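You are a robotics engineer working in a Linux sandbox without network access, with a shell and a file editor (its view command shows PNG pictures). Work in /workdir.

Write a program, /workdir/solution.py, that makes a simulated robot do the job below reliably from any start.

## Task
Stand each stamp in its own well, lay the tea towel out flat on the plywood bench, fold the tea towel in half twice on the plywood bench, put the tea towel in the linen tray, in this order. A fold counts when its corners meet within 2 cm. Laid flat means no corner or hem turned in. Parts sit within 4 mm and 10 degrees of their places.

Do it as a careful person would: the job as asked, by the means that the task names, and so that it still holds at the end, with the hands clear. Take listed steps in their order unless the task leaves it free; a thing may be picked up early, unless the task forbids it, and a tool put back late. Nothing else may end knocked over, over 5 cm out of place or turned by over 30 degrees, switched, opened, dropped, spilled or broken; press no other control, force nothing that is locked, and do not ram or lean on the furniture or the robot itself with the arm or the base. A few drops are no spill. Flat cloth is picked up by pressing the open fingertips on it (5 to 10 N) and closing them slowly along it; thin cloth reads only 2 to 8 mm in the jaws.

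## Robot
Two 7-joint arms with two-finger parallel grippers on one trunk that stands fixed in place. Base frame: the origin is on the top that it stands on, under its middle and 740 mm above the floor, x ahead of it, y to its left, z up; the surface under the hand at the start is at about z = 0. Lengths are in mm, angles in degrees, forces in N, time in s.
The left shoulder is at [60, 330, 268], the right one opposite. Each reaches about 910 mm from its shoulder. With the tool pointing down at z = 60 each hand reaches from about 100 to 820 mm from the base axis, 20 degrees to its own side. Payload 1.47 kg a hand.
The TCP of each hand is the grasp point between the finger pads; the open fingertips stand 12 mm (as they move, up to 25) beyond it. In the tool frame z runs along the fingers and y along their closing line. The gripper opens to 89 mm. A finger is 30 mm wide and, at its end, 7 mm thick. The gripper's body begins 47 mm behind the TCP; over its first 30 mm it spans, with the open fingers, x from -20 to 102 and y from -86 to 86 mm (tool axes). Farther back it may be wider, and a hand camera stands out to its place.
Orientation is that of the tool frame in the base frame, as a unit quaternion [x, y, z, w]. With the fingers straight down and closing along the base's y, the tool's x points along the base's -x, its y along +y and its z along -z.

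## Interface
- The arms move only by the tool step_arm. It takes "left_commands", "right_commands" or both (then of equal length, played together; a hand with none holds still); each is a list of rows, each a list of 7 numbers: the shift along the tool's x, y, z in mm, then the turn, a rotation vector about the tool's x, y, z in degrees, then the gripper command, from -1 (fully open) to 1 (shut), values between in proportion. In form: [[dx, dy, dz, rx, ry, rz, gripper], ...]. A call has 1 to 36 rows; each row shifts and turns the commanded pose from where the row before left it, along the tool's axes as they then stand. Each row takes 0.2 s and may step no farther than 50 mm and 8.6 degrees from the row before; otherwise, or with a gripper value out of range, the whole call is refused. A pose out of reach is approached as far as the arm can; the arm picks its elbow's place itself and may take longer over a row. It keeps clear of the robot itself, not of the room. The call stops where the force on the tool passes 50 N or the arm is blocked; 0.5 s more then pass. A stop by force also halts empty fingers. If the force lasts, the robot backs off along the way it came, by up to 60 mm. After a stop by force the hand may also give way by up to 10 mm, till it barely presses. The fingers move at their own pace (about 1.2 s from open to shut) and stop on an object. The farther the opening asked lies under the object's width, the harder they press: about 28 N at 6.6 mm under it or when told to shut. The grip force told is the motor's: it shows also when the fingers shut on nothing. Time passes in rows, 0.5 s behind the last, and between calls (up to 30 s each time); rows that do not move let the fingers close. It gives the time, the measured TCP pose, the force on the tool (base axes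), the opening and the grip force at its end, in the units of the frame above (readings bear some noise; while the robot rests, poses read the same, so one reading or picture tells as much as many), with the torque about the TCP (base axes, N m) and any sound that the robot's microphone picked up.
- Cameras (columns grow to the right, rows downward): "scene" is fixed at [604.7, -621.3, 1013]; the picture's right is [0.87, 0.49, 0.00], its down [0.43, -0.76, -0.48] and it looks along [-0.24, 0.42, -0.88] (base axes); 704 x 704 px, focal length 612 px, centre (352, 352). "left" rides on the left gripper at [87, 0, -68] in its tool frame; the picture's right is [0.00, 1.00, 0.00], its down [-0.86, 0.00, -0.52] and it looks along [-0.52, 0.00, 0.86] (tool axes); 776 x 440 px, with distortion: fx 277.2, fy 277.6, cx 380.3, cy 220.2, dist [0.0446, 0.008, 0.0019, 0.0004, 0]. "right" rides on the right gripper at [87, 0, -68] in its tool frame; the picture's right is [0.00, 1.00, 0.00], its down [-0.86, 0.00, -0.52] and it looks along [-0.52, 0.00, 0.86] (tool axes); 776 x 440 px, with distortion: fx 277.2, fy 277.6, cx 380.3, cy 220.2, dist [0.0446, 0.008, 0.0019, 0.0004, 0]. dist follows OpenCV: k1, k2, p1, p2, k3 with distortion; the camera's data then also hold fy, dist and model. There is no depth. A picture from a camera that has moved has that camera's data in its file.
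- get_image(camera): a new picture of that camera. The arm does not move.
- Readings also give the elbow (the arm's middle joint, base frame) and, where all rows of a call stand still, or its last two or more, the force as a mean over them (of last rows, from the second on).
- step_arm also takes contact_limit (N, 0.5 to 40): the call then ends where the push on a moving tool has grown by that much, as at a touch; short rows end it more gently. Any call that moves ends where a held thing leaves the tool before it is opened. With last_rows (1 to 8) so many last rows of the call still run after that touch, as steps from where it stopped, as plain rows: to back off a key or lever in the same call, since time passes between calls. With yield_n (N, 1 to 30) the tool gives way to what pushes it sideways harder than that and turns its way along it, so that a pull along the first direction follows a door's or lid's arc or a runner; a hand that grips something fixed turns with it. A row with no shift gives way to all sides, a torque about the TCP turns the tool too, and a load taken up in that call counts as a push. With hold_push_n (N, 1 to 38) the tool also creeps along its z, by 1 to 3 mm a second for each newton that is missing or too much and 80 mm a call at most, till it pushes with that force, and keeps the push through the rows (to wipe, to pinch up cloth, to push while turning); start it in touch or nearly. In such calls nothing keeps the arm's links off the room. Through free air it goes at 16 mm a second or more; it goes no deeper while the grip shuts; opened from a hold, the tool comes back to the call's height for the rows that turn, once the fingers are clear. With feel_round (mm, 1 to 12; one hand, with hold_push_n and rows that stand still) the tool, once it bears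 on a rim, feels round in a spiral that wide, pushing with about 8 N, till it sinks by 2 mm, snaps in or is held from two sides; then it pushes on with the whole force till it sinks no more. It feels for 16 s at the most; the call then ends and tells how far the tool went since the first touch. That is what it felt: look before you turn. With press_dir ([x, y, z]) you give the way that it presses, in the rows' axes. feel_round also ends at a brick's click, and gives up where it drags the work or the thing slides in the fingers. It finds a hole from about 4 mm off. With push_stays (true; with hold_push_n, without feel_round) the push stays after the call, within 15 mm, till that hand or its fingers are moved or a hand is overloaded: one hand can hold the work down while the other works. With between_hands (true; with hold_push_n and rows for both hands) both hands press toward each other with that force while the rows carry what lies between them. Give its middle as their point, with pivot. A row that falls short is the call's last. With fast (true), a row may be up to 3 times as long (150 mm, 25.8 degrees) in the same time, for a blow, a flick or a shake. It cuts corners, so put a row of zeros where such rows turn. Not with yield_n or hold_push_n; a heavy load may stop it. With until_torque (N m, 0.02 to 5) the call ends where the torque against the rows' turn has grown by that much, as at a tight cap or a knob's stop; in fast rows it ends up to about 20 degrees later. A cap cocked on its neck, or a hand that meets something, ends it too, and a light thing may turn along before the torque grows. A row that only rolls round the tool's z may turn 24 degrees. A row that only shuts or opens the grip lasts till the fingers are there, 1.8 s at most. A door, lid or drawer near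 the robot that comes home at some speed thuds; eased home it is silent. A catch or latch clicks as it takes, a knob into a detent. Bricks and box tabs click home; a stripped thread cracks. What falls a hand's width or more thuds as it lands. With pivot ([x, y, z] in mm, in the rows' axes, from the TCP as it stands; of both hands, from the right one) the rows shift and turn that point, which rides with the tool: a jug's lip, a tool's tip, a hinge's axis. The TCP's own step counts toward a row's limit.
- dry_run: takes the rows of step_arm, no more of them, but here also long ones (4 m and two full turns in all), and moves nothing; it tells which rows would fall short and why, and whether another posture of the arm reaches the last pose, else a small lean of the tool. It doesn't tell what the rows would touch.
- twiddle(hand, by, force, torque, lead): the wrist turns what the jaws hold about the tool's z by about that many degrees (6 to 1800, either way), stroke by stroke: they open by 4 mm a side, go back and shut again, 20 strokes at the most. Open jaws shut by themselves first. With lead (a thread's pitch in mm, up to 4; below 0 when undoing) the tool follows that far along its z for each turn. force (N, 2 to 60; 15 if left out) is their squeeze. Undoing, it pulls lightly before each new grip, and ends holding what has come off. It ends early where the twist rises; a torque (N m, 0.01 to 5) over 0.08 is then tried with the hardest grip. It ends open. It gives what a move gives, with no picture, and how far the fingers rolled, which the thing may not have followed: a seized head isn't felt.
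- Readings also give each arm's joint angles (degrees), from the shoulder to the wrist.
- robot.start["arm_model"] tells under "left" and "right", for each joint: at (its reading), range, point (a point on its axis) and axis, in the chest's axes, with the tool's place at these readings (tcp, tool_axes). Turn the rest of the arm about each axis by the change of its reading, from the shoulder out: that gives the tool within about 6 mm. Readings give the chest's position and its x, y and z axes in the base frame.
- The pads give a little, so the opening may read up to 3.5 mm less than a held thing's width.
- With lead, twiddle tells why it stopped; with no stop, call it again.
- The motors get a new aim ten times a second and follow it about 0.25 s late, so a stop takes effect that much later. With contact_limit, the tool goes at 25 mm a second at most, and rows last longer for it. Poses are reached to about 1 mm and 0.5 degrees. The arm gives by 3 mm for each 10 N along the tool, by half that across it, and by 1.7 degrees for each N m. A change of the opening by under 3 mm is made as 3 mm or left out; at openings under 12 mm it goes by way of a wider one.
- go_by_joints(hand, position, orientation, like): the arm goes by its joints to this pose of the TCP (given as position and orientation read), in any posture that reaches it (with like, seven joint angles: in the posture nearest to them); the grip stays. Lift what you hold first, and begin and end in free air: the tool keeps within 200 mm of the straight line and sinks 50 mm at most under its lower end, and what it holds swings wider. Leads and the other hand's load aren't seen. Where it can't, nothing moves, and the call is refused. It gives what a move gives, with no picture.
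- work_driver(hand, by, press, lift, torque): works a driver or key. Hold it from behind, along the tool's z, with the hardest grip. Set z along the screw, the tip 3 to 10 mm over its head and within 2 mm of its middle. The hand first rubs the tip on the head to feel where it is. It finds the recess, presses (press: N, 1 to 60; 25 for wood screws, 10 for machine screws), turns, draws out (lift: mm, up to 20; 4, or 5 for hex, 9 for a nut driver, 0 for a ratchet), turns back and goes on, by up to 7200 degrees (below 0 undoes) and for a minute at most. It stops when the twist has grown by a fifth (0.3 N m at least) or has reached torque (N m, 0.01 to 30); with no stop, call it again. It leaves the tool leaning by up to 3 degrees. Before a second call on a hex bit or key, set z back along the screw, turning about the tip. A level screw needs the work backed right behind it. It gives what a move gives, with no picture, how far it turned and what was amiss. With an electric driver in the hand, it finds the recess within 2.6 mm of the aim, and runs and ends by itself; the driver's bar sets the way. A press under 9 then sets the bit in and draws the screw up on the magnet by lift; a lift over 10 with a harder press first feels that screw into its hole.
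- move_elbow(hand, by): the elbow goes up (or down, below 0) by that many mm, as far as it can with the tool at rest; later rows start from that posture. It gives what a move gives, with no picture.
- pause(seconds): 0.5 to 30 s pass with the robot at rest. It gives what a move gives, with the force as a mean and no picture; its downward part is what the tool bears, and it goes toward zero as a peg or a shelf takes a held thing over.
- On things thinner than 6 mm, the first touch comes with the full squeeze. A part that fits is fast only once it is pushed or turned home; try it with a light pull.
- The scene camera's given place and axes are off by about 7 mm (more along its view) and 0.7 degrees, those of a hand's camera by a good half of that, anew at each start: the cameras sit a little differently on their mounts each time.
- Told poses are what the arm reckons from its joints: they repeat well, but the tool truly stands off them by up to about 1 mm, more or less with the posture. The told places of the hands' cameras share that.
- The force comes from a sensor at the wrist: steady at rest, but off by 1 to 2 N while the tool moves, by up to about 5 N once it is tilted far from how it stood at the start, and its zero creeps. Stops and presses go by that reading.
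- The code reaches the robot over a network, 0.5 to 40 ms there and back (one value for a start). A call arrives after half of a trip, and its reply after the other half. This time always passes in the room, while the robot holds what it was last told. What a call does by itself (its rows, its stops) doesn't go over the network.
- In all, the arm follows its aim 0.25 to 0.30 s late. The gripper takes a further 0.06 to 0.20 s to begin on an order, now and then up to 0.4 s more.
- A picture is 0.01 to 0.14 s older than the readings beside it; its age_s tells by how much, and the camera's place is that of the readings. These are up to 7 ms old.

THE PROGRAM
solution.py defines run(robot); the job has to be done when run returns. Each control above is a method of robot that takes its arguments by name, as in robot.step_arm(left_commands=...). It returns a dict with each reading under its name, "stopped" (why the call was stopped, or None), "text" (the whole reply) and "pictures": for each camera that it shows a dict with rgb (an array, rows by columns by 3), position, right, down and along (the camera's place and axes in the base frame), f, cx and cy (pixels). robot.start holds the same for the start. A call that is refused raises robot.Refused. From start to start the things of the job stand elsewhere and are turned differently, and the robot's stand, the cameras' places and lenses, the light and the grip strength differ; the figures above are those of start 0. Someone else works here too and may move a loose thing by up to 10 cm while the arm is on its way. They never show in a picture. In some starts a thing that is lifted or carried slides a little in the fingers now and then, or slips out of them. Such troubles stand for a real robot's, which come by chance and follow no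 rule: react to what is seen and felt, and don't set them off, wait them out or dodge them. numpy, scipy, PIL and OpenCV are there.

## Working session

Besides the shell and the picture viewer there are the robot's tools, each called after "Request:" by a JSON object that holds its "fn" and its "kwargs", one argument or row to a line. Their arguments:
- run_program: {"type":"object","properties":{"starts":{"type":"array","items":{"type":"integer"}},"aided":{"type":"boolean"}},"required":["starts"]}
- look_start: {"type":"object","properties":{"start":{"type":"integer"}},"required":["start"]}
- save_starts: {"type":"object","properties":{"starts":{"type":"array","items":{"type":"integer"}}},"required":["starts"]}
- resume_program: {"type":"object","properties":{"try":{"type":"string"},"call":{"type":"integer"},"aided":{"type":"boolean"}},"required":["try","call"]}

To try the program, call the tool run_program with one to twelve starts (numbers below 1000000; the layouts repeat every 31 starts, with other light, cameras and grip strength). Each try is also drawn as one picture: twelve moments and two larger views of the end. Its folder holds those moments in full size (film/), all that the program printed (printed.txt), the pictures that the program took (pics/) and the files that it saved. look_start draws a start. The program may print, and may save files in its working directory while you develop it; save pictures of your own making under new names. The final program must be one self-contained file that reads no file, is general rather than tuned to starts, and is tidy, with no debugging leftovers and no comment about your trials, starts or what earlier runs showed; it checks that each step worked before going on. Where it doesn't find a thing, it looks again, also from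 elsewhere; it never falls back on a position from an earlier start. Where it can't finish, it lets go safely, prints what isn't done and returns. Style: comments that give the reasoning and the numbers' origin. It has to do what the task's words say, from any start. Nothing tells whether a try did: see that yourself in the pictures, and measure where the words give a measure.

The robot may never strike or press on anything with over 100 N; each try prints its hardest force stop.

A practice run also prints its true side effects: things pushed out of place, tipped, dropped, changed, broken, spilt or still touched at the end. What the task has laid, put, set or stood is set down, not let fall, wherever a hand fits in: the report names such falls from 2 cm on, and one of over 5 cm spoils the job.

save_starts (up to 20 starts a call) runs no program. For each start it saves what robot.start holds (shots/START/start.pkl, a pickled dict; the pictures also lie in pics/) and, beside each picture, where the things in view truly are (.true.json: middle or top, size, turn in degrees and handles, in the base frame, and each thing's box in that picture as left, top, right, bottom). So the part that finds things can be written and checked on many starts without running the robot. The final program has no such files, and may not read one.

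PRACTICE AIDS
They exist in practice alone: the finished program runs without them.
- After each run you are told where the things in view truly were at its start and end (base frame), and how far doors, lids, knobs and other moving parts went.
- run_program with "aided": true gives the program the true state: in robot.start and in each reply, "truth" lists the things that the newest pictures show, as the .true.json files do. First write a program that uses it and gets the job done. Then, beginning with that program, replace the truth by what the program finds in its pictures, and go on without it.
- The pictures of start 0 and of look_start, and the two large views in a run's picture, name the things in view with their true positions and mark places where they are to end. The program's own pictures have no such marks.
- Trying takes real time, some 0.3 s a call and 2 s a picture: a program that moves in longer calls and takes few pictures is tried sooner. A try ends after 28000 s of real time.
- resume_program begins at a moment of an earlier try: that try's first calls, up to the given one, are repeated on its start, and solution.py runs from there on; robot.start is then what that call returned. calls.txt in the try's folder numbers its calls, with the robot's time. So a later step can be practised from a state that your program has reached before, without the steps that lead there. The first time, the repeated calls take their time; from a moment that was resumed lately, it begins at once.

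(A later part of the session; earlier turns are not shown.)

```bash
cd /workdir && cat src/75_cloth.py
```

```text
# ---------------------------------------------------------------- the hands on cloth

SIDE = {LEFT: 1, RIGHT: -1}
JAWS_OUT = 24.0  # from the bench's edge to the middle of the jaws that take a corner: half a finger and 9 mm
PARKED = {LEFT: pose([400, 220, 300], -240, WIDE), RIGHT: pose([380, -430, 380], -200, WIDE)}


def pair_at(middle, deg, span):
    return middle + np.outer([0.5, -0.5], span * heading(deg))


def corner_pose(hand, place, z, lean, roll=0.0, tilt=0.0, turn=0.0):
    """A shut hand that leans in from its own side, to hold a corner by its two faces. At roll 0 one finger
    lies above the other; at roll 90 the cloth hangs straight down from them. The tilt swings the hand's
    top ahead, and the turn is about the vertical."""
    yaw = -180 - SIDE[hand] * roll
    axes = (spin([0, 0, turn]) @ spin([0, tilt, 0]) @ spin([-SIDE[hand] * lean, 0, 0])
            @ tool_axes(pose([0, 0, 0], yaw, 0)))
    return pose_of(at_height(place, z) - TIP * axes[:, 2], axes, yaw + turn, 0.0)


def opened(p, opening):
    """A leaning pose at another opening, with the lower fingertip still where it was."""
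    axes = tool_axes(p)
    shift = [0, np.sign(axes[2, 1]) * (opening - p[6]) / 2, finger_length(p[6]) - finger_length(opening)]
    return changed(p + [*axes @ shift, 0, 0, 0, 0], opening=opening)


def share_out(pair, end):
    """Which hand takes which of two points, with which yaw, so that they can go on to lie side by side
    round `end`. The cameras face away from each other, unless there is room for one between the hands."""
    span, options = np.linalg.norm(pair[0] - pair[1]), []
    for left, right in (pair, pair[::-1]):
        points, bar = {LEFT: left, RIGHT: right}, bearing(left - right)
        turn = nearest(90 - bar, 0)
        for inward in (None, LEFT, RIGHT) if span > 215 else (None,):
            cost, yaws = abs(turn) / 60 + max(abs(turn) - 125, 0) + 0.2 * bool(inward), {}
            for hand, point in points.items():
                first, last = easy_yaw(hand, point), easy_yaw(hand, end + [0, SIDE[hand] * span / 2])
                yaws[hand] = nearest(bar + 180 * ((hand == LEFT) != (hand == inward)), (first + last - turn) / 2)
                wrist = max(abs(yaws[hand] - first), abs(yaws[hand] + turn - last))
                lean = tip_pose(hand, at_height(point, 0.0), yaws[hand], 0, level=True)[4]
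                cost += max(wrist - 155, 0) + wrist / 200 + abs(lean) / 8
            options.append((cost, points, yaws))
    return min(options, key=lambda option: option[0])[1:]


class Cloth:
    """Three ways to move cloth: slide it under open fingertips, pinch up a ridge of it, or take two corners
    by their faces. Only the last leaves the hems as they are, and it needs them to stick out over an edge."""

    def __init__(self, arms):
        self.arms, self.yaws, self.bar, self.by_corners = arms, {}, 0.0, False

    def tips(self):
        return np.array([self.arms.tip(hand)[:2] for hand in SIDE])

    def span(self):
        return np.linalg.norm(np.subtract(*self.tips()))

    @staticmethod
    def way_up(hand, start):
        """Poses that lead off the cloth, then up and away from the robot, where the elbows have room."""
        x, y, z = changed(start, back=-TIP)[:3]
        return [changed(start, up=30 * (z < 30))] + [
            tip_pose(hand, np.array([max(x, ahead), y, max(z, height)]), start[3], start[6])
            for ahead, height in ((200, 90), (360, 190))]

    def park(self, hands):
        """Out of the way; one after the other where one stands ahead of the other. A long way to the left would
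        take the elbow to the wall, so that is gone by the joints."""
        hands = [hand for hand in hands if np.abs(self.arms.pose(hand) - PARKED[hand])[:6].max() > 10]
        ways = {hand: self.way_up(hand, self.arms.pose(hand)) + [PARKED[hand]] for hand in hands}
        long = [hand for hand in hands if self.arms.wound(hand)
                or hand == LEFT and ((PARKED[hand] - ways[hand][0])[[1, 3]] * [1 / 6, -1]).max() > 65]
        if len(hands) > 1 and not long and np.subtract(*self.tips())[1] > 180:
            return self.arms.go(ways)
        for hand in sorted(hands, key=lambda one: -ways[one][0][0] - 60 * (one in long)):
            if hand in long:
                self.arms.go({hand: [changed(ways[hand][0], z=max(ways[hand][0][2], 180))] if self.arms.wound(hand)
                             else ways[hand][:-1]})
                self.arms.unwind(hand, PARKED[hand])
                ways[hand] = [PARKED[hand]]
            self.arms.go({hand: ways[hand]})

    def hover(self, grips):
        """Bring the hands to 30 mm above these poses, the one nearer to the robot first."""
        self.park([hand for hand in SIDE if hand not in grips or len(grips) > 1])
        for hand in sorted(grips, key=lambda one: grips[one][0]):
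            self.arms.go({hand: self.way_up(hand, grips[hand])[::-1]})
            self.arms.raise_elbow(hand)

    def has_moved(self, hand, marks, layers):
        """Whether most shapes in a hovering hand's view are no longer where they were last seen."""
        shapes = whole_shapes(self.arms.look(hand), layers)
        stayed, near = (len(pairs_of(Sheet([0, 0], 0, 1), marks, shapes, reach)[0]) for reach in (16, 80))
        tw("hover", marks=marks, layers=layers, mount=self.arms.mount[hand]); note("EXP hover", stayed, near, len(shapes))  #DBG
        return stayed < near / 2 and near > 2

    def press(self, grips, force):
        self.arms.move({hand: [changed(grip, up=2)] for hand, grip in grips.items()}, 6.0, contact_limit=force - 1)
        self.arms.step({hand: [self.arms.pose(hand)] * 4 for hand in grips}, hold_push_n=force)

    def check_hold(self, hands):
        note("EXP hold", [self.arms.width(hand) for hand in hands])  #DBG
        if min(self.arms.width(hand) for hand in hands) < 1.0:  # one layer reads 1.5 mm at the least
            raise Trouble("the fingers didn't get hold of the tea towel")

    # ---- sliding

    def slide(self, points, yaw, opening, layers, legs, marks, force=5):
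        """Press on the cloth and slide it, by legs of a shift, a turn about the points' middle and a pull apart.
        Cloth holds to the pads better than to the wood, so 5 N do. Without a yaw each hand takes its easiest."""
        middle = np.mean(list(points.values()), 0)

        def poses(motion):
            return {hand: tip_pose(
                hand, at_height(middle + motion[:2] + turned(point - middle + motion[3] / 2 * unit(point - middle), motion[2]),
                                layers * LAYER + finger_length(opening) - TIP - 2),
                easy_yaw(hand, point) if yaw is None else yaw + motion[2], opening, level=True) for hand, point in points.items()}

        done = np.zeros(4)
        grips = poses(done)
        self.hover(grips)
        if self.has_moved(next(iter(points)), marks, layers):
            raise Trouble("the tea towel is no longer where it was")
        self.press(grips, force)
        deeper = {hand: self.arms.pose(hand)[2] - grips[hand][2] for hand in points}
        for leg in np.array(legs, float):
            rows = int(np.clip(max(np.linalg.norm(leg[:2]) / 6, abs(leg[2]) / 5, leg[3] / 2), 2, 32))
            stations = [poses(done + leg * min(row / rows, 1)) for row in range(1, rows + 3)]
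            ended = self.arms.step({hand: [changed(station[hand], up=deeper[hand]) for station in stations]
                                    for hand in points}, hold_push_n=force)
            if ended:
                raise Trouble(ended)
            done += leg
            for hand in points:
                deeper[hand] = self.arms.pose(hand)[2] - stations[-1][hand][2]
                if leg[2]:
                    self.arms.raise_elbow(hand)
        self.arms.move({hand: [changed(self.arms.pose(hand), up=32)] for hand in points}, 10.0)

    # ---- by ridges

    def take_ridges(self, points, yaws):
        """Gather 45 mm of cloth into a ridge, pressing with 7 N; that works anywhere on the towel."""
        grips = {hand: tip_pose(hand, at_height(points[hand], 0.0), yaws[hand], 45, level=True) for hand in points}
        self.hover(grips)
        self.press(grips, 7)
        self.yaws, self.bar = dict(yaws), bearing(np.subtract(*self.tips()))
        self.arms.grip({hand: 0.0 for hand in points}, hold_push_n=7)
        self.check_hold(points)

    def lead(self, stations, step=20.0, **options):
        """Lead two ridges through stations of both places and heights. The hands turn with the line between them."""
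        paths = {hand: [] for hand in SIDE}
        for places, z in stations:
            turn = nearest(bearing(places[0] - places[1]) - self.bar, 0)
            self.bar += turn
            for hand, tip in zip(SIDE, at_height(places, z)):
                self.yaws[hand] += turn
                paths[hand].append(tip_pose(hand, tip, self.yaws[hand], 0.0))
        if options:
            self.arms.move(paths, step, **options)
        else:
            self.arms.go(paths, step)

    def drop_ridges(self):
        self.arms.step({hand: [changed(self.arms.pose(hand), opening=opening) for opening in (10, 20, 30, 30, 30)]
                        for hand in self.yaws})
        self.arms.move({hand: [changed(self.arms.pose(hand), up=30)] for hand in self.yaws}, 10.0)
        self.yaws = {}

    # ---- by corners

    def reach_out(self, corners):
        """Hands above and outside two corners. From there the cameras look back at the towel."""
        self.arms.go({hand: [changed(self.arms.pose(hand), z=max(self.arms.pose(hand)[2], 130)),
                             tip_pose(hand, at_height(corner + [-50, 70 * SIDE[hand]], 130.0), -180, 75, [0, 25 * SIDE[hand]])]
                      for hand, corner in zip(SIDE, corners)}, 30.0)

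    def take_corners(self, front, sides, bite):
        """The open jaws go down beside two corners that stick out over the bench's edge, then in round them.
        The lower finger, from 46 mm down, scoops up a corner that droops; the upper one shuts on it."""
        def through(x, *stations):
            return {hand: [opened(corner_pose(hand, [x, y + SIDE[hand] * out], z, 55), opening)
                           for out, z, opening in stations] for hand, y in zip(SIDE, sides)}

        for x in front + JAWS_OUT + np.array([0, 5]):
            self.arms.go(through(x, (20, 45, 75)), 30.0)
            if not self.arms.move(through(x, (20, -46, 75)), 12.0, contact_limit=6):
                break
            say("EXP met", x, self.arms.now["stopped"], self.tips(), self.arms.tip(LEFT)[2])  #DBG
        else:
            raise Trouble("a hand met the bench on its way to a corner")
        self.arms.go(through(x, (-bite, -46, 75)), 8.0)
        self.arms.move(through(x, (-bite, -12, 45), (-bite, -2, 22), (-bite, 0, 12), (-bite, 0, 0)), 4.0)
        self.arms.grip({hand: 0.0 for hand in SIDE})
        self.by_corners = True
        snap(self.arms, "held", "scene"); jaws(self.arms)  #DBG
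        self.check_hold(SIDE)

    def carry(self, stations, step, **options):
        """Carry two corners through stations of both places, then the height and angles of corner_pose."""
        rows = np.array([[*np.ravel(places), *rest, 0, 0, 0][:9] for places, *rest in stations], float)
        rows = np.vstack([rows[:1]] + [np.linspace(a, b, int(np.abs(b - a)[5:].sum() / 20) + 2)[1:]
                                       for a, b in zip(rows, rows[1:])])
        for hand in SIDE:
            self.arms.raise_elbow(hand)
        ended = self.arms.move({hand: [corner_pose(hand, row[2 * i:2 * i + 2], *row[4:]) for row in rows]
                                for i, hand in enumerate(SIDE)}, step, **options)
        if ended and not options:
            raise Trouble(ended)
        self.check_hold(SIDE)

    def drop_corners(self, opening, upright=False):
        """Open, and draw the hands off along their own length, so that nothing is dragged. From a lying hem only
        the upper fingers lift; an upright one tips over between fingers that part evenly."""
        ajar = {hand: changed(self.arms.pose(hand), opening=3) for hand in SIDE}
        self.arms.step({hand: [changed(p, opening=opening)] * 6 if upright else [opened(p, opening)] * 4
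                        for hand, p in ajar.items()})
        self.by_corners = False
        self.arms.move({hand: [changed(self.arms.pose(hand), back=44)] for hand in SIDE}, 6.0)
        for hand in SIDE:
            self.arms.raise_elbow(hand)
        ahead = np.clip(370 - self.tips()[:, 0].min(), 0, 80)  # room for the elbows
        self.arms.move({hand: [self.arms.pose(hand) + [ahead, 0, 70, 0, 0, 0, 0]] for hand in SIDE}, 20.0)

    # ---- after a mishap

    def give_up_hold(self, place):
        """Lower what is still held onto the bench round a place, open, and rise. A towel that hangs by one
        corner is 100 mm longer, so it first goes higher, to clear the front edge."""
        hands = list(SIDE) if self.by_corners else list(self.yaws)
        tips = np.array([self.arms.tip(hand) for hand in hands])
        if place is not None and any(self.arms.width(hand) > 1 for hand in hands) and tips[:, 2].max() > 55:
            top, ends = tips[:, 2].max(), tips[:, :2] - tips[:, :2].mean(0) + place
            top = min(top + 100, 530) if top > 250 else top
            for places, z in ((tips[:, :2], top), (ends + [130, 0], top), (ends + [60, 0], top / 2), (ends, 35)):
                self.arms.move({hand: [corner_pose(hand, point, z, 50, 80, -25 * ramp(z, 250, 450)) if self.by_corners
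                                       else tip_pose(hand, at_height(point, z), self.arms.pose(hand)[3], 0.0)]
                                for hand, point in zip(hands, places)}, 20.0)
        if hands:
            self.arms.grip({hand: 40.0 for hand in hands})
        self.yaws, self.by_corners = {}, False
        low = [hand for hand in SIDE if self.arms.tip(hand)[2] < 100]
        if low:
            self.arms.move({hand: [changed(self.arms.pose(hand), back=44),
                                   changed(self.arms.pose(hand), back=44, up=70)] for hand in low}, 15.0)
```

```bash
cd /workdir && sed -n 212,325p src/80_job.py
```

```text
        """Two places to pinch, at the ends of a column near a short hem that lies open to view, and the length
        and direction of the towel beyond them; or None. The second column is the better one: it leaves cloth on
        both sides of the fingers."""
        shown, options = seen.shares.reshape(7, 5) > 0.5, []
        for column, beside in ((0, 1), (6, 5), (1, 2), (5, 4)):
            ends, nexts = (seen.places[[5 * one, 5 * one + 4]] for one in (column, beside))
            if (shown[[column, beside]][:, [0, 4]].all() and np.linalg.norm(ends[0] - ends[1]) > 175
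                    and ends[:, 1].max() < self.board_side - 15 and ends[:, 0].max() < self.front - 20):
                score = shown[[column, beside]].sum() + ends[:, 0].mean() / 100 + 4 * (column in (1, 5))
                options.append((score, ends, nexts, abs(SPOTS[5 * column, 0])))
        if not options:
            return None
        _, ends, nexts, from_middle = max(options, key=lambda option: option[0])
        along, inward = unit(ends[0] - ends[1]), square_to(ends[0] - ends[1], (nexts - ends).sum(0))
        # What is missing of the margin is tucked under, less 17 mm for the bend. If that part ended on the
        # ridge's crest, its corner would be creased for good; so it has to end in the flank, or well beyond.
        tucked = TOWEL[0] / 2 - from_middle - 17 - 2 * np.array([seen.reach(end, -inward) for end in ends])
        shifts = np.where(tucked < 13, np.maximum(tucked + 26, 8), np.clip(tucked - 40, 0, 8))
        c = own4()[:, :2]; say("EXP tucked", I(tucked), I(shifts), "true", I([(c[np.linalg.norm(c - e - 30 * inward, axis=1).argmin()] - e) @ inward for e in ends]))  #DBG
        return ends + np.outer(shifts, inward) + np.outer([8, -8], along), TOWEL[0] / 2 + from_middle - shifts.mean() + 4, inward

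    def tug(self, seen):
        """Open the pleats that cover one end of the best column, by drawing the corner opposite it further away."""
        places, shown = seen.places.reshape(7, 5, 2), seen.shares.reshape(7, 5) > 0.5
        smooth = shown[:, 1:] & shown[:, :-1] & (np.abs(np.linalg.norm(np.diff(places, axis=1), axis=-1) - PITCH) < 8)
        column = np.argmax(smooth.sum(1) + [0, 0.9, 0, -1, 0, 0.9, 0] - 9 * (shown.sum(1) < 2))
        along = unit(np.subtract(*places[column, shown[column]][[-1, 0]]))
        # How far the two outer rows go on from there without a gap.
        onward = shown[column:] if column < 4 else shown[column::-1]
        first, last = np.cumprod(onward[:, [0, 4]], axis=0).sum(0)
        covered = (1 if last <= first else -1) * (-1) ** (self.tugs // 2)
        places = seen.shapes[(seen.shapes[:, 3] > 0.3) & (box_distance(seen.shapes[:, :2], seen.box) < 10), :2]
        middle = places.mean(0)
        away = square_to(along, middle - seen.places[5 * column + np.flatnonzero(shown[column])].mean(0))
        place, pull = places[(places @ (away + covered * along)).argmax()], 130 * away
        if middle[0] > self.front - 130:  # a towel that doesn't open follows the tugs, and must not go over the edge
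            place, pull = places[places[:, 0].argmin()], np.array([-140, self.lane - middle[1]])
        say("EXP tug", I(place - own4()[2, :2]), I(pull), column, smooth.sum(1), first, last)  #DBG
        self.tugs += 1
        end = np.clip(place + pull, [150, self.lane - 170], [self.front - 40, self.board_side - 25])
        hand = LEFT if place[1] > -150 else RIGHT
        yaw = nearest(bearing(pull) + 90, easy_yaw(hand, place), 180)
        self.cloth.take_ridges({hand: place}, {hand: yaw})
        self.arms.go({hand: [tip_pose(hand, at_height(place + (end - place) * gone, z), yaw, 0)
                             for gone, z in ((0, 30), (0.3, 80), (0.8, 70), (1, 14))]}, 20.0)
        self.cloth.drop_ridges()

    def draw_back(self, seen, fit):
        """Pull a smooth towel that sticks out over the front edge back onto the bench, by its near part."""
        places = fit.places[(fit.places[:, 0] > 225) & (fit.places[:, 0] < max(fit.places[:, 0].min() + 85, 300))]
        if len(places) < 2 or np.ptp(places[:, 1]) < 200:
            return False
        by = np.clip(fit.points(rectangle(*TOWEL))[:, 0].max() - self.front + 22, 18, 80)
        note("EXP draw back", round(by))  #DBG
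        self.cloth.slide({LEFT: places[places[:, 1].argmax()], RIGHT: places[places[:, 1].argmin()]},
                         -180, 50.0, 1, [[-by, 0, 0, 0]], seen.shapes)
        return True

    def square_up(self, seen, far, near):
        """Woven cloth keeps a slant that it was once pulled into, and then no fold brings its corners together.
        Drawing out the shorter diagonal takes the slant away. Returns a new sighting, and the far corners."""
        short = None
        for _ in range(2):
            diagonals = np.array([(far[0], near[1]), (near[0], far[1])])
            lengths = np.linalg.norm(diagonals[:, 0] - diagonals[:, 1], axis=1)
            short = lengths.argmin() if short is None else short
            slant = (lengths[1 - short] - lengths[short]) * np.linalg.norm(TOWEL) / (2 * TOWEL[1])
            c = own4(); d = lambda i, j: np.linalg.norm(c[i] - c[j]); say("EXP slant %.1f true %.1f" % (slant, (d(0, 2) - d(1, 3)) * 0.87), I([d(0, 1), d(2, 3), d(0, 3), d(1, 2)]), I(near_true(self, np.vstack([far, near])) - np.vstack([far, near])), self.arms.now["time"])  #DBG
            if slant < SQUARE or self.squared:
                break
            ends = diagonals[short]
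            way = unit(ends[0] - ends[1])
            # The pads stand just inside the corners, or as far in as the hand needs to keep clear of the robot.
            points = {hand: end - SIDE[hand] * way * max(40, (165 - end[0]) / abs(way[0])) for hand, end in zip(SIDE, ends)}
            # The wrists give by 7 mm. Part of the rest only makes wrinkles, which come out again.
            self.cloth.slide(points, None, 20.0, 1, [[0, 0, 0, 9 + 0.8 * min(slant, 28)]], seen.shapes, 7)
            seen = self.look()
            far, near = self.pattern.measure(seen)
        self.squared = True
        return seen, far

    def spread(self):
        """Work on the towel till it lies flat. Returns the sighting that shows it so, and its far and near corners."""
        self.clear_lane()
        for _ in range(16):
            seen = self.look()
            fit = search(PRINT, seen.shapes)
            t = TRUTH.get("tea towel"); say("flat?", round(seen.flatness(), 1), fit and fit.count, seen.overhangs, t and t["lies_open"], I(arcs(self)[:, 0]), self.arms.now["time"])  #DBG
            if seen.overhangs and fit and fit.count > 14 and self.draw_back(seen, fit):
                continue
            column = max((0, 6), key=lambda c: np.mean([*seen.places[seen.known & (abs(CELLS[:, 0] - c) < 2), 0], 0]))
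            far = seen.hem(column)
            if far is not None and np.subtract(*far)[1] > 200 and np.linalg.norm(np.subtract(*far)) > TOWEL[1] - 25:
                if seen.flatness() <= FLAT:
                    order(self, far, seen.hem(6 - column))  #DBG
                    return seen, far, seen.hem(6 - column)
                self.take_end(seen, far, 1)
                self.turn_by_corners()
            elif column_ends := self.open_column(seen):
                self.cloth.take_ridges(*share_out(column_ends[0], self.at(380, 0)[0]))
                self.turn_by_ridges(*column_ends[1:])
            elif self.tugs < 10:
                self.tug(seen)
            else:
                break
        raise Hopeless("the tea towel couldn't be laid flat")

    # ---- folding

    def form_fold(self, layers, guess, lying, held):
        """Bring the held end down over the lying one: ahead in the first fold, back in the second. Each end is
        given as its two corners and the marks next to it; `guess` is about where the lying one is.
        Returns the places for the hands over the lying corners, and the direction they came in.
```

```bash
cd /workdir && cat src/70_towel.py
```

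```text
# ---------------------------------------------------------------- seeing the towel

# The towel's own axes: u along its long hems, v along its short ones, from its middle. Both faces
# bear 7 by 5 shapes, and their colour steps on by one in a row and by three in a column.
TOWEL = np.array([438.0, 308.0])
CELLS = np.array([(column, row) for column in range(7) for row in range(5)])
PITCH = 57.0
SPOTS = (CELLS - [3, 2]) * PITCH
INKS = (CELLS @ [1, 3]) % 8
PRINT = np.column_stack([SPOTS, INKS])  # rows of a place and a colour, like these, are called marks
LAYER = 1.8                             # the cloth's thickness
INK_HUES = [(352, 15), (200, 240), (72, 149), (35, 72), (15, 35), (240, 298), (298, 352), (149, 200)]
INK_AREAS = np.array([450.0, 410, 290, 495, 435, 430, 320, 410])
FOLD_LOOP = 3.0                         # what the bend of a fold takes from each layer's length
FLAT = 15.0  # what a margin may fall short by: hems wave by 7 mm, and one that is turned in takes 20 or more
BENCH_MAP = Grid([30, -520], [760, 420], 1.5)


def disc(diameter):
    """A round kernel of that many mm on the bench's map."""
    return cv2.getStructuringElement(cv2.MORPH_ELLIPSE, (int(diameter / BENCH_MAP.step) | 1,) * 2)


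def find_shapes(image):
    """The print's shapes on the bench's map: rows of x, y, colour and the share of the shape that shows."""
    hue, saturation, value = cv2.split(cv2.cvtColor(image / 255, cv2.COLOR_RGB2HSV))
    saturation *= value > 0.2
    hue -= 3 * ramp(value, 0.96, 1.0) * (hue > 25) * (hue < 72)  # glare turns orange toward yellow
    ground = cv2.morphologyEx(saturation, cv2.MORPH_OPEN, disc(34))
    ink = saturation - ground
    # Half of a shape's strength marks its true border, however blurred the picture is.
    inked = (ink > 0.5 * cv2.dilate(ink, np.ones((7, 7)))) & (ink > 0.1) & (ground < 0.33)
    found = []
    for k, (low, high) in enumerate(INK_HUES):
        mask = cv2.morphologyEx(np.uint8(inked & ((hue - low) % 360 < (high - low) % 360)),
                                cv2.MORPH_OPEN, np.ones((3, 3)))
        count, labels, boxes, middles = cv2.connectedComponentsWithStats(mask)
        for i in range(1, count):
            column, row, width, height, area = boxes[i]
            share = area * BENCH_MAP.step ** 2 / INK_AREAS[k]
            patch = np.s_[row:row + height, column:column + width]
            strength, light = (part[patch][labels[patch] == i].max() for part in (saturation, value))
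            # Yellow and orange have to stand out from wood. Too bright a picture pales all colours by a third.
            least = (0.48 if k in (YELLOW, ORANGE) else 0.22) * (1 - ramp(light, 0.93, 0.99) / 3)
            if 0.2 < share < 1.9 and max(width, height) < 36 and strength > least:
                found.append((*BENCH_MAP.low + BENCH_MAP.step * middles[i, ::-1], k, share))
    return np.array(found).reshape(-1, 4)


def whole_shapes(view, layers):
    """The shapes that show fully, on top of that many layers of cloth."""
    shapes = find_shapes(BENCH_MAP.draw(view, view.rgb, layers * LAYER))
    return shapes[np.abs(shapes[:, 3] - 1.1) < 0.45]


def label_shapes(shapes):
    """Which shape lies in each cell of the print (-1: none), however the towel is crumpled.
    Cloth doesn't stretch, which rules readings out, and where it lies smooth, neighbours keep
    their spacing, which speaks for one. A beam search takes the shapes one by one."""
    shape, cell = np.nonzero(shapes[:, 2, None] == INKS)
    places, shares = shapes[shape, :2], np.minimum(shapes[shape, 3] + 0.2, 1)
    apart = np.linalg.norm(places[:, None] - places, axis=-1)
    along = np.linalg.norm(SPOTS[cell][:, None] - SPOTS[cell], axis=-1)
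    smooth = np.exp(-((apart - along) / 9) ** 2)
    gain = np.outer(shares, shares) * ((along < 60) * (0.3 + 0.7 * smooth) + (along // 20 == 3) * 0.5 * smooth)
    gain -= np.maximum(apart - 1.06 * along - 10, 0) / 8
    gain[along == 0] = -99
    gaps = np.linalg.norm(shapes[:, None, :2] - shapes[:, :2], axis=-1)
    order = [int(((gaps < 90) @ np.minimum(shapes[:, 3], 1)).argmax())]
    while len(order) < len(shapes):
        gap = gaps[order].min(0) / np.minimum(shapes[:, 3], 0.8)
        gap[order] = np.inf
        order.append(int(gap.argmin()))
    scores, chosen = np.zeros(1), np.zeros((1, len(shape)))
    for i in order:
        options = np.flatnonzero(shape == i)
        scores = np.column_stack([scores[:, None] + chosen @ gain[:, options] - 0.15, scores])
        beam, option = np.unravel_index(np.argsort(-scores, axis=None)[:1500], scores.shape)
        scores, chosen = scores[beam, option], chosen[beam]
        taken = option < len(options)
        chosen[taken, options[option[taken]]] = 1
    labels = np.full(len(CELLS), -1)
    labels[cell[chosen[0] > 0]] = shape[chosen[0] > 0]
    return labels


class Sheet:
    """Where a smooth part of the towel lies; `face` is -1 where its other side is up."""

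    def __init__(self, middle, yaw, face):
        self.middle, self.yaw, self.face = np.array(middle, float), yaw, face

    def point(self, own):
        return self.middle + turned(np.multiply(own, [1, self.face]), self.yaw)

    def own(self, points):
        return turned(points - self.middle, -self.yaw) * [1, self.face]


def sheet_through(own, places, face, weights=None):
    """The sheet that best brings points in the towel's own axes to these places."""
    weights = np.ones(len(own)) if weights is None else weights
    a, b = np.multiply(own, [1, face]) @ [1, 1j], np.asarray(places) @ [1, 1j]
    a0, b0 = np.average(a, weights=weights), np.average(b, weights=weights)
    yaw = np.degrees(np.angle((weights * (b - b0) * np.conj(a - a0)).sum()))
    return Sheet([b0.real, b0.imag] - turned([a0.real, a0.imag], yaw), yaw, face)


def pairs_of(sheet, marks, shapes, reach):
    """The marks that have a shape of their colour within reach of where the sheet has them:
    their own places, and those of the shapes."""
    gaps = np.linalg.norm(sheet.point(marks[:, :2])[:, None] - shapes[:, :2], axis=-1)
    gaps[marks[:, 2, None] != shapes[:, 2]] = np.inf
    mark, shape = np.nonzero(gaps <= gaps.min(1, keepdims=True, initial=reach))
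    return marks[mark, :2], shapes[shape, :2]


class Fit:
    """Marks on a picture's shapes, from a guess that may be 50 mm off: no colour comes twice within 160 mm."""

    def __init__(self, guess, marks, shapes):
        self.sheet = Sheet(guess.middle, guess.yaw, guess.face)
        self.own, self.places = pairs_of(guess, marks, shapes, 50)
        if len(self.own):
            self.sheet.middle += np.median(self.places - guess.point(self.own), 0)
        for reach in (20, 14):
            self.own, self.places = pairs_of(self.sheet, marks, shapes, reach)
            if len(self.own) > 1:
                self.sheet = sheet_through(self.own, self.places, guess.face)
        self.count = len(self.own)

    def points(self, own):
        """Cloth gives, so each point goes mainly by the shapes next to it."""
        return np.array([sheet_through(self.own, self.places, self.sheet.face,
                                       np.exp(-np.linalg.norm(self.own - point, axis=1) / 50)).point(point)
                         for point in own])


def search(marks, shapes, faces=(1, -1)):
    """The best fit of the marks anywhere, tried from every two neighbours; None under four shapes."""
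    shapes = shapes[shapes[:, 3] > 0.6]
    shape, mark = np.nonzero(shapes[:, 2, None] == marks[:, 2])
    places, own = shapes[shape, :2], marks[mark, :2]
    apart, along = (np.linalg.norm(p[:, None] - p, axis=-1) for p in (places, own))
    sheets = [sheet_through(own[two], places[two], face) for face in faces
              for two in np.argwhere(np.triu((np.abs(apart - along) < 7) & (along > 45) & (along < 90)))]
    best = max(sheets, key=lambda sheet: sum(len(pairs_of(sheet, marks, shapes, reach)[0]) for reach in (8, 16)),
               default=None)
    fit = best and Fit(best, marks, shapes)
    return fit if fit and fit.count > 3 else None


def overshoot(end, corners, shapes):
    """By how much the two corners of an end (corners, marks) will come down beside these places, going by a row
    of its shapes; None if that doesn't show."""
    sheet = sheet_through(end[0], corners, 1)
    own, places = pairs_of(sheet, end[1], shapes, 45)
    if len(own) < 2:
        return None
    line = end[0][0] - end[0][1]
    share = (own - end[0][1]) @ line / (line @ line)
    steady = 0.03 if len(own) > 3 else 1.0  # a short row tells little of a slope
    rows = np.vstack([np.column_stack([share, 1 - share]), [steady, -steady]])
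    return np.linalg.lstsq(rows, np.vstack([places - sheet.point(own), [0, 0]]), rcond=None)[0]


def hem_slide(views, corners, outward):
    """How far a hem has slid outward at its first corner from one view to the next. On rays across it, the wood's
    warm tint begins where the cloth ends. It mostly swings, so the slide is followed into the corner."""
    along = np.arange(20, 130, 10)
    spots = corners[0] + np.outer(along, unit(corners[1] - corners[0]))
    rays, ends = at_height(spots[:, None] + np.outer(np.arange(-14, 40), outward), 2 * LAYER), []
    for view in views:
        red, _, blue = cv2.split(sample(view.rgb, view.project(rays)))
        warmth = (red - blue) / (red + blue + 1)
        border = (warmth.min(1, keepdims=True) + 2 * np.median(warmth[:, -10:], 1, keepdims=True)) / 3
        ends.append((warmth < border)[:, ::-1].argmax(1))
    return theilslopes(ends[0] - ends[1], along)[1]


class Pattern:
    """The marks and corners of the towel as it lies flat, with x toward the far hem and y to the left.
    Woven cloth is never quite true: its corners lie up to 10 mm off where the shapes next to them say."""

    def __init__(self, seen, far, near):
        self.sheet = Sheet((far + near).mean(0) / 2, bearing((far - near).sum(0)), 1)
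        self.marks = np.column_stack([np.round(self.sheet.own(seen.places) / PITCH) * PITCH, INKS])
        self.far, self.near = np.split(rectangle(*TOWEL)[[0, 3, 1, 2]], 2)  # the left corner comes first
        self.fold = np.zeros(2)
        self.measure(seen)

    def part(self, columns, rows):
        """The marks from one column to another and from one row to another, counted from the middle."""
        steps = np.round(self.marks[:, :2] / PITCH)
        low, high = np.transpose([columns, rows])
        return self.marks[((steps >= low) & (steps <= high)).all(1)]

    def measure(self, seen):
        """Measure the corners against the shapes next to them. Returns where the far and the near ones lie."""
        found = []
        for end, columns in ((self.far, (2, 3)), (self.near, (-3, -2))):
            fit = Fit(self.sheet, self.part(columns, (-2, 2)), seen.shapes)
            if fit.count < 6:
                raise Trouble("the tea towel is no longer where it was")
            for corner, guess in zip(end, fit.points(end)):
                outline = seen.corner(guess, *turned(np.diag(np.sign(corner)), fit.sheet.yaw))
                corner += np.clip(turned(outline - guess, -fit.sheet.yaw), -8, 8)
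            found.append(fit.points(end))
        return found

    def measure_fold(self, seen, fit):
        """Where the first fold runs, at the left and at the right. The outline is read between the rows of
        shapes, which would notch it."""
        inward = -heading(fit.sheet.yaw)
        reaches = [[seen.reach(point, inward, 8.0) for point in fit.points([[40, side * 85], [40, side * 141]])]
                   for side in (1, -1)]
        self.fold = np.clip(40 - np.mean(reaches, 1), -12, 12) - FOLD_LOOP

    def folded_end(self, side, layer):
        """The left (0) or right (1) end of the once folded towel, on its upper (1) or its lower (-1) layer:
        the point midway between its two corners, which may differ, and the end of the fold."""
        far, near, fold = self.far[side], self.near[side], self.fold[side]
        return np.array([[fold + layer * (far - near)[0] / 2, (far if layer > 0 else near)[1]],
                         [fold + layer * FOLD_LOOP, (far + near)[1] / 2]])


class Sighting:
    """What one picture shows of the towel, outside some boxes that hold other things."""

    def __init__(self, view, boxes, layers=1):
        self.image = BENCH_MAP.draw(view, view.rgb, layers * LAYER)
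        self.hidden = ~view.shows(at_height(BENCH_MAP.xy, 0.0))
        shapes = find_shapes(self.image)
        self.shapes = shapes[np.min([box_distance(shapes[:, :2], box) for box in boxes], 0) > 5]
        labels = label_shapes(self.shapes) if len(self.shapes) else np.full(len(CELLS), -1)
        self.known = labels >= 0
        if self.known.sum() < 4:
            raise Trouble("the tea towel isn't in sight")
        self.places = self.shapes[labels, :2]
        self.shares = self.shapes[labels, 3] * self.known
        faint = np.flatnonzero(self.shares < 0.6)
        for cell in faint if len(faint) < 3 else []:  # glare can take a shape that its neighbours vouch for
            sheet = self.patch(*CELLS[cell])
            if sheet:
                self.places[cell], self.shares[cell] = sheet.point(SPOTS[cell]), 1.0
        # The colour cast varies, so tints are measured from the cloth's own in this very picture.
        tint = self.image / (self.image.sum(-1, keepdims=True) + 1)
        tint -= np.median(BENCH_MAP.read(tint, self.places[self.known, None] + ring(8, 24, 24)), (0, 1))
        self.tinge, self.warmth = np.linalg.norm(tint, axis=-1), tint @ [1, 0, -1]

    def trace(self, front, boxes):
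        """The towel's outline: the pale patch round the print, short of the bench's front edge."""
        light = self.image.max(-1)
        other = self.hidden | (BENCH_MAP.xy[..., 0] > front - 4) | (light < 0.45 * np.median(light[~self.hidden]))
        for box in boxes:
            other |= box_distance(BENCH_MAP.xy, box) < 2
        cells = (self.places[self.known] - BENCH_MAP.low) / BENCH_MAP.step
        blank = np.ones(light.shape, np.uint8)
        blank[tuple(np.int32(cells).T)] = 0
        away = cv2.distanceTransform(blank, cv2.DIST_L2, 5) * BENCH_MAP.step  # from the nearest shape
        # Sheen makes the wood pale in places, so each part of the hem is held against the wood next to it.
        bare = np.float32((away > 70) & ~other)
        wood, weight = (cv2.GaussianBlur(np.float32(part), (0, 0), 16) for part in (self.tinge * bare, bare))
        woodiness = self.tinge / np.maximum((wood + 0.002 * np.median(self.tinge[bare > 0])) / (weight + 0.002), 0.012)
        other |= (woodiness > 0.65) | (away > 100)
        sure = cv2.morphologyEx(np.uint8((woodiness < 0.25) & (away < 70) & ~other), cv2.MORPH_OPEN, disc(7))
        # Between the sure parts, the sharpest edge decides.
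        pale = np.uint8(cv2.watershed(np.uint8(self.image), np.int32(sure + 2 * other)) == 1)
        border = max(cv2.findContours(pale, cv2.RETR_EXTERNAL, cv2.CHAIN_APPROX_SIMPLE)[0],
                     key=lambda line: sum(cv2.pointPolygonTest(line, cell[::-1].copy(), False) > 0 for cell in cells))
        cloth = cv2.drawContours(np.zeros(pale.shape, np.float32), [border], 0, 1.0, cv2.FILLED)
        self.cloth = (cloth + cv2.dilate(cloth, np.ones((3, 3)))) / 2  # the watershed's line is half cloth
        points = BENCH_MAP.low + BENCH_MAP.step * border[:, 0, ::-1]
        middle, _, yaw = cv2.minAreaRect(np.float32(points))
        yaw = nearest(yaw, 0, 90)
        self.box = np.array(middle), yaw, np.ptp(turned(points, -yaw), axis=0)
        self.overhangs = points[:, 0].max() > front - 8
        self.whole = not (self.hidden & (cv2.dilate(cloth, disc(12)) > 0)).any()
        return self

    def front_edge(self, beyond):
        """The x at which the wood's warm tint drops most, all along the bench."""
        warmth = self.warmth[:, ~self.hidden[BENCH_MAP.xy[:, 0, 0] > beyond].any(0)]
        drop = np.percentile(cv2.blur(warmth[:-6] - warmth[6:], (1, 5)), 60, axis=1)
        ahead = BENCH_MAP.xy[3:-3, 0, 0]
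        return float(ahead[(drop * (ahead > beyond)).argmax()])

    def reach(self, point, direction, half=10.0):
        """How far the cloth goes on from a point, on a strip to both sides of a ray."""
        steps = np.arange(-24.5, 70)
        strip = point + steps[:, None, None] * direction + np.linspace(-half, half, 7)[:, None] * turned(direction, 90)
        return float(np.percentile(BENCH_MAP.read(self.cloth, strip).sum(0), 65)) - 25

    def corner(self, guess, u, v):
        """The outline's corner near a guess; u and v point outward along its two hems."""
        inner = guess - 20 * (u + v)
        for way in (u, v, u, v):
            inner = inner + way * (self.reach(inner, way) - 20)
        corner = inner + 20 * (u + v)
        for way, other in ((u, v), (v, u)) * 2:  # hems are wavy, so each is followed into the corner
            near, far = (self.reach(corner - 20 * way - off * other, way, 5.0) - 20 for off in (10, 25))
            corner = corner + way * (near + np.clip(near - far, -8, 8) * 10 / 15)
        return corner

    def hem(self, column):
        """The two corners beyond a border column, the left one first; None unless both lie flat."""
        if max(self.lack(column, row) for row in (0, 4)) > FLAT:
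            return None
        corners = []
        for row in (0, 4):
            sheet, signs = self.patch(column, row), np.sign(SPOTS[5 * column + row])
            u, v = (sheet.point(signs * axis) - sheet.middle for axis in np.eye(2))
            corners.append(self.corner(sheet.point(signs * TOWEL / 2), u, v))
        return np.array(sorted(corners, key=lambda corner: -corner[1]))

    def patch(self, column, row):
        """The sheet through the shapes round a cell, if they lie smooth; else None."""
        cells = (np.abs(CELLS - [column, row]).max(1) <= 1) & (self.shares > 0.6)
        if cells.sum() < 3 or np.ptp(CELLS[cells], axis=0).min() == 0:
            return None
        own, places = SPOTS[cells], self.places[cells]
        error, sheet = min(((np.linalg.norm(sheet.point(own) - places, axis=1).max(), sheet) for sheet in
                            (sheet_through(own, places, face) for face in (1, -1))), key=lambda pair: pair[0])
        return sheet if error < 9 else None

    def lack(self, column, row):
        """By how much the margin outside a shape at the border falls short of its full width."""
        sheet, cell = self.patch(column, row), 5 * column + row
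        if sheet is None or self.shares[cell] < 0.6:
            return np.inf
        margin = (TOWEL / 2 - np.abs(SPOTS[cell])) * np.sign(SPOTS[cell]) * [column in (0, 6), row in (0, 4)]
        ways = [way for way in (margin, margin * [1, 0], margin * [0, 1]) if way.any()]
        return max(np.linalg.norm(way) - self.reach(self.places[cell], unit(sheet.point(way) - sheet.middle),
                                                    2.0 if way.all() else 10.0) for way in ways)

    def flatness(self):
        """The worst fault of a towel that should lie flat, in mm: of a margin, or of the print's spacing."""
        if self.shares.min() < 0.6:
            return np.inf
        places = self.places.reshape(7, 5, 2)
        steps = np.concatenate([np.linalg.norm(np.diff(places, axis=axis), axis=-1).ravel() for axis in (0, 1)])
        return max(PITCH - steps.min(),
                   *[self.lack(*cell) for cell in CELLS if cell[0] in (0, 6) or cell[1] in (0, 4)])


TRAY_SIZE, TRAY_RIM, TRAY_FLOOR = (285.0, 215.0), 25.0, 4.0


def spot_tray(view, around, span):
    """The tray's box within `span` mm of a place, and how clearly it shows: white within its rim,
    wood outside."""
    grid = Grid(np.subtract(around, span + 198), np.add(around, span + 199), 3.0)
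    red, _, blue = cv2.split(grid.draw(view, view.rgb, TRAY_RIM))
    warmth, lit = (red - blue) / (red + blue + 1), np.maximum(red, blue) > 75
    pale, wood = np.percentile(warmth[lit], [15, 85])  # whatever the colour cast, wood is the warmer
    white = np.float32((1 - 2 * ramp((warmth - pale) / (wood - pale), 0.35, 0.7)) * lit)
    cells = np.stack(np.mgrid[-66:67, -66:67], -1) * grid.step

    def likeness(yaw):
        outside = box_distance(cells, ([0, 0], yaw, TRAY_SIZE))
        pattern = np.float32(np.clip(-outside / 3, -1, 1) * np.where(np.abs(outside) < 15, 1, 0.1 * (outside < 0)))
        score = cv2.matchTemplate(white, pattern, cv2.TM_CCORR) / np.abs(pattern).sum()
        row, column = np.unravel_index(score.argmax(), score.shape)
        return float(score.max()), tuple(grid.xy[row + 66, column + 66]), yaw

    best = max(likeness(yaw) for yaw in range(-90, 90, 5))
    score, middle, yaw = max(likeness(best[2] + turn) for turn in range(-3, 4))
    return (np.array(middle), yaw, TRAY_SIZE), score
```

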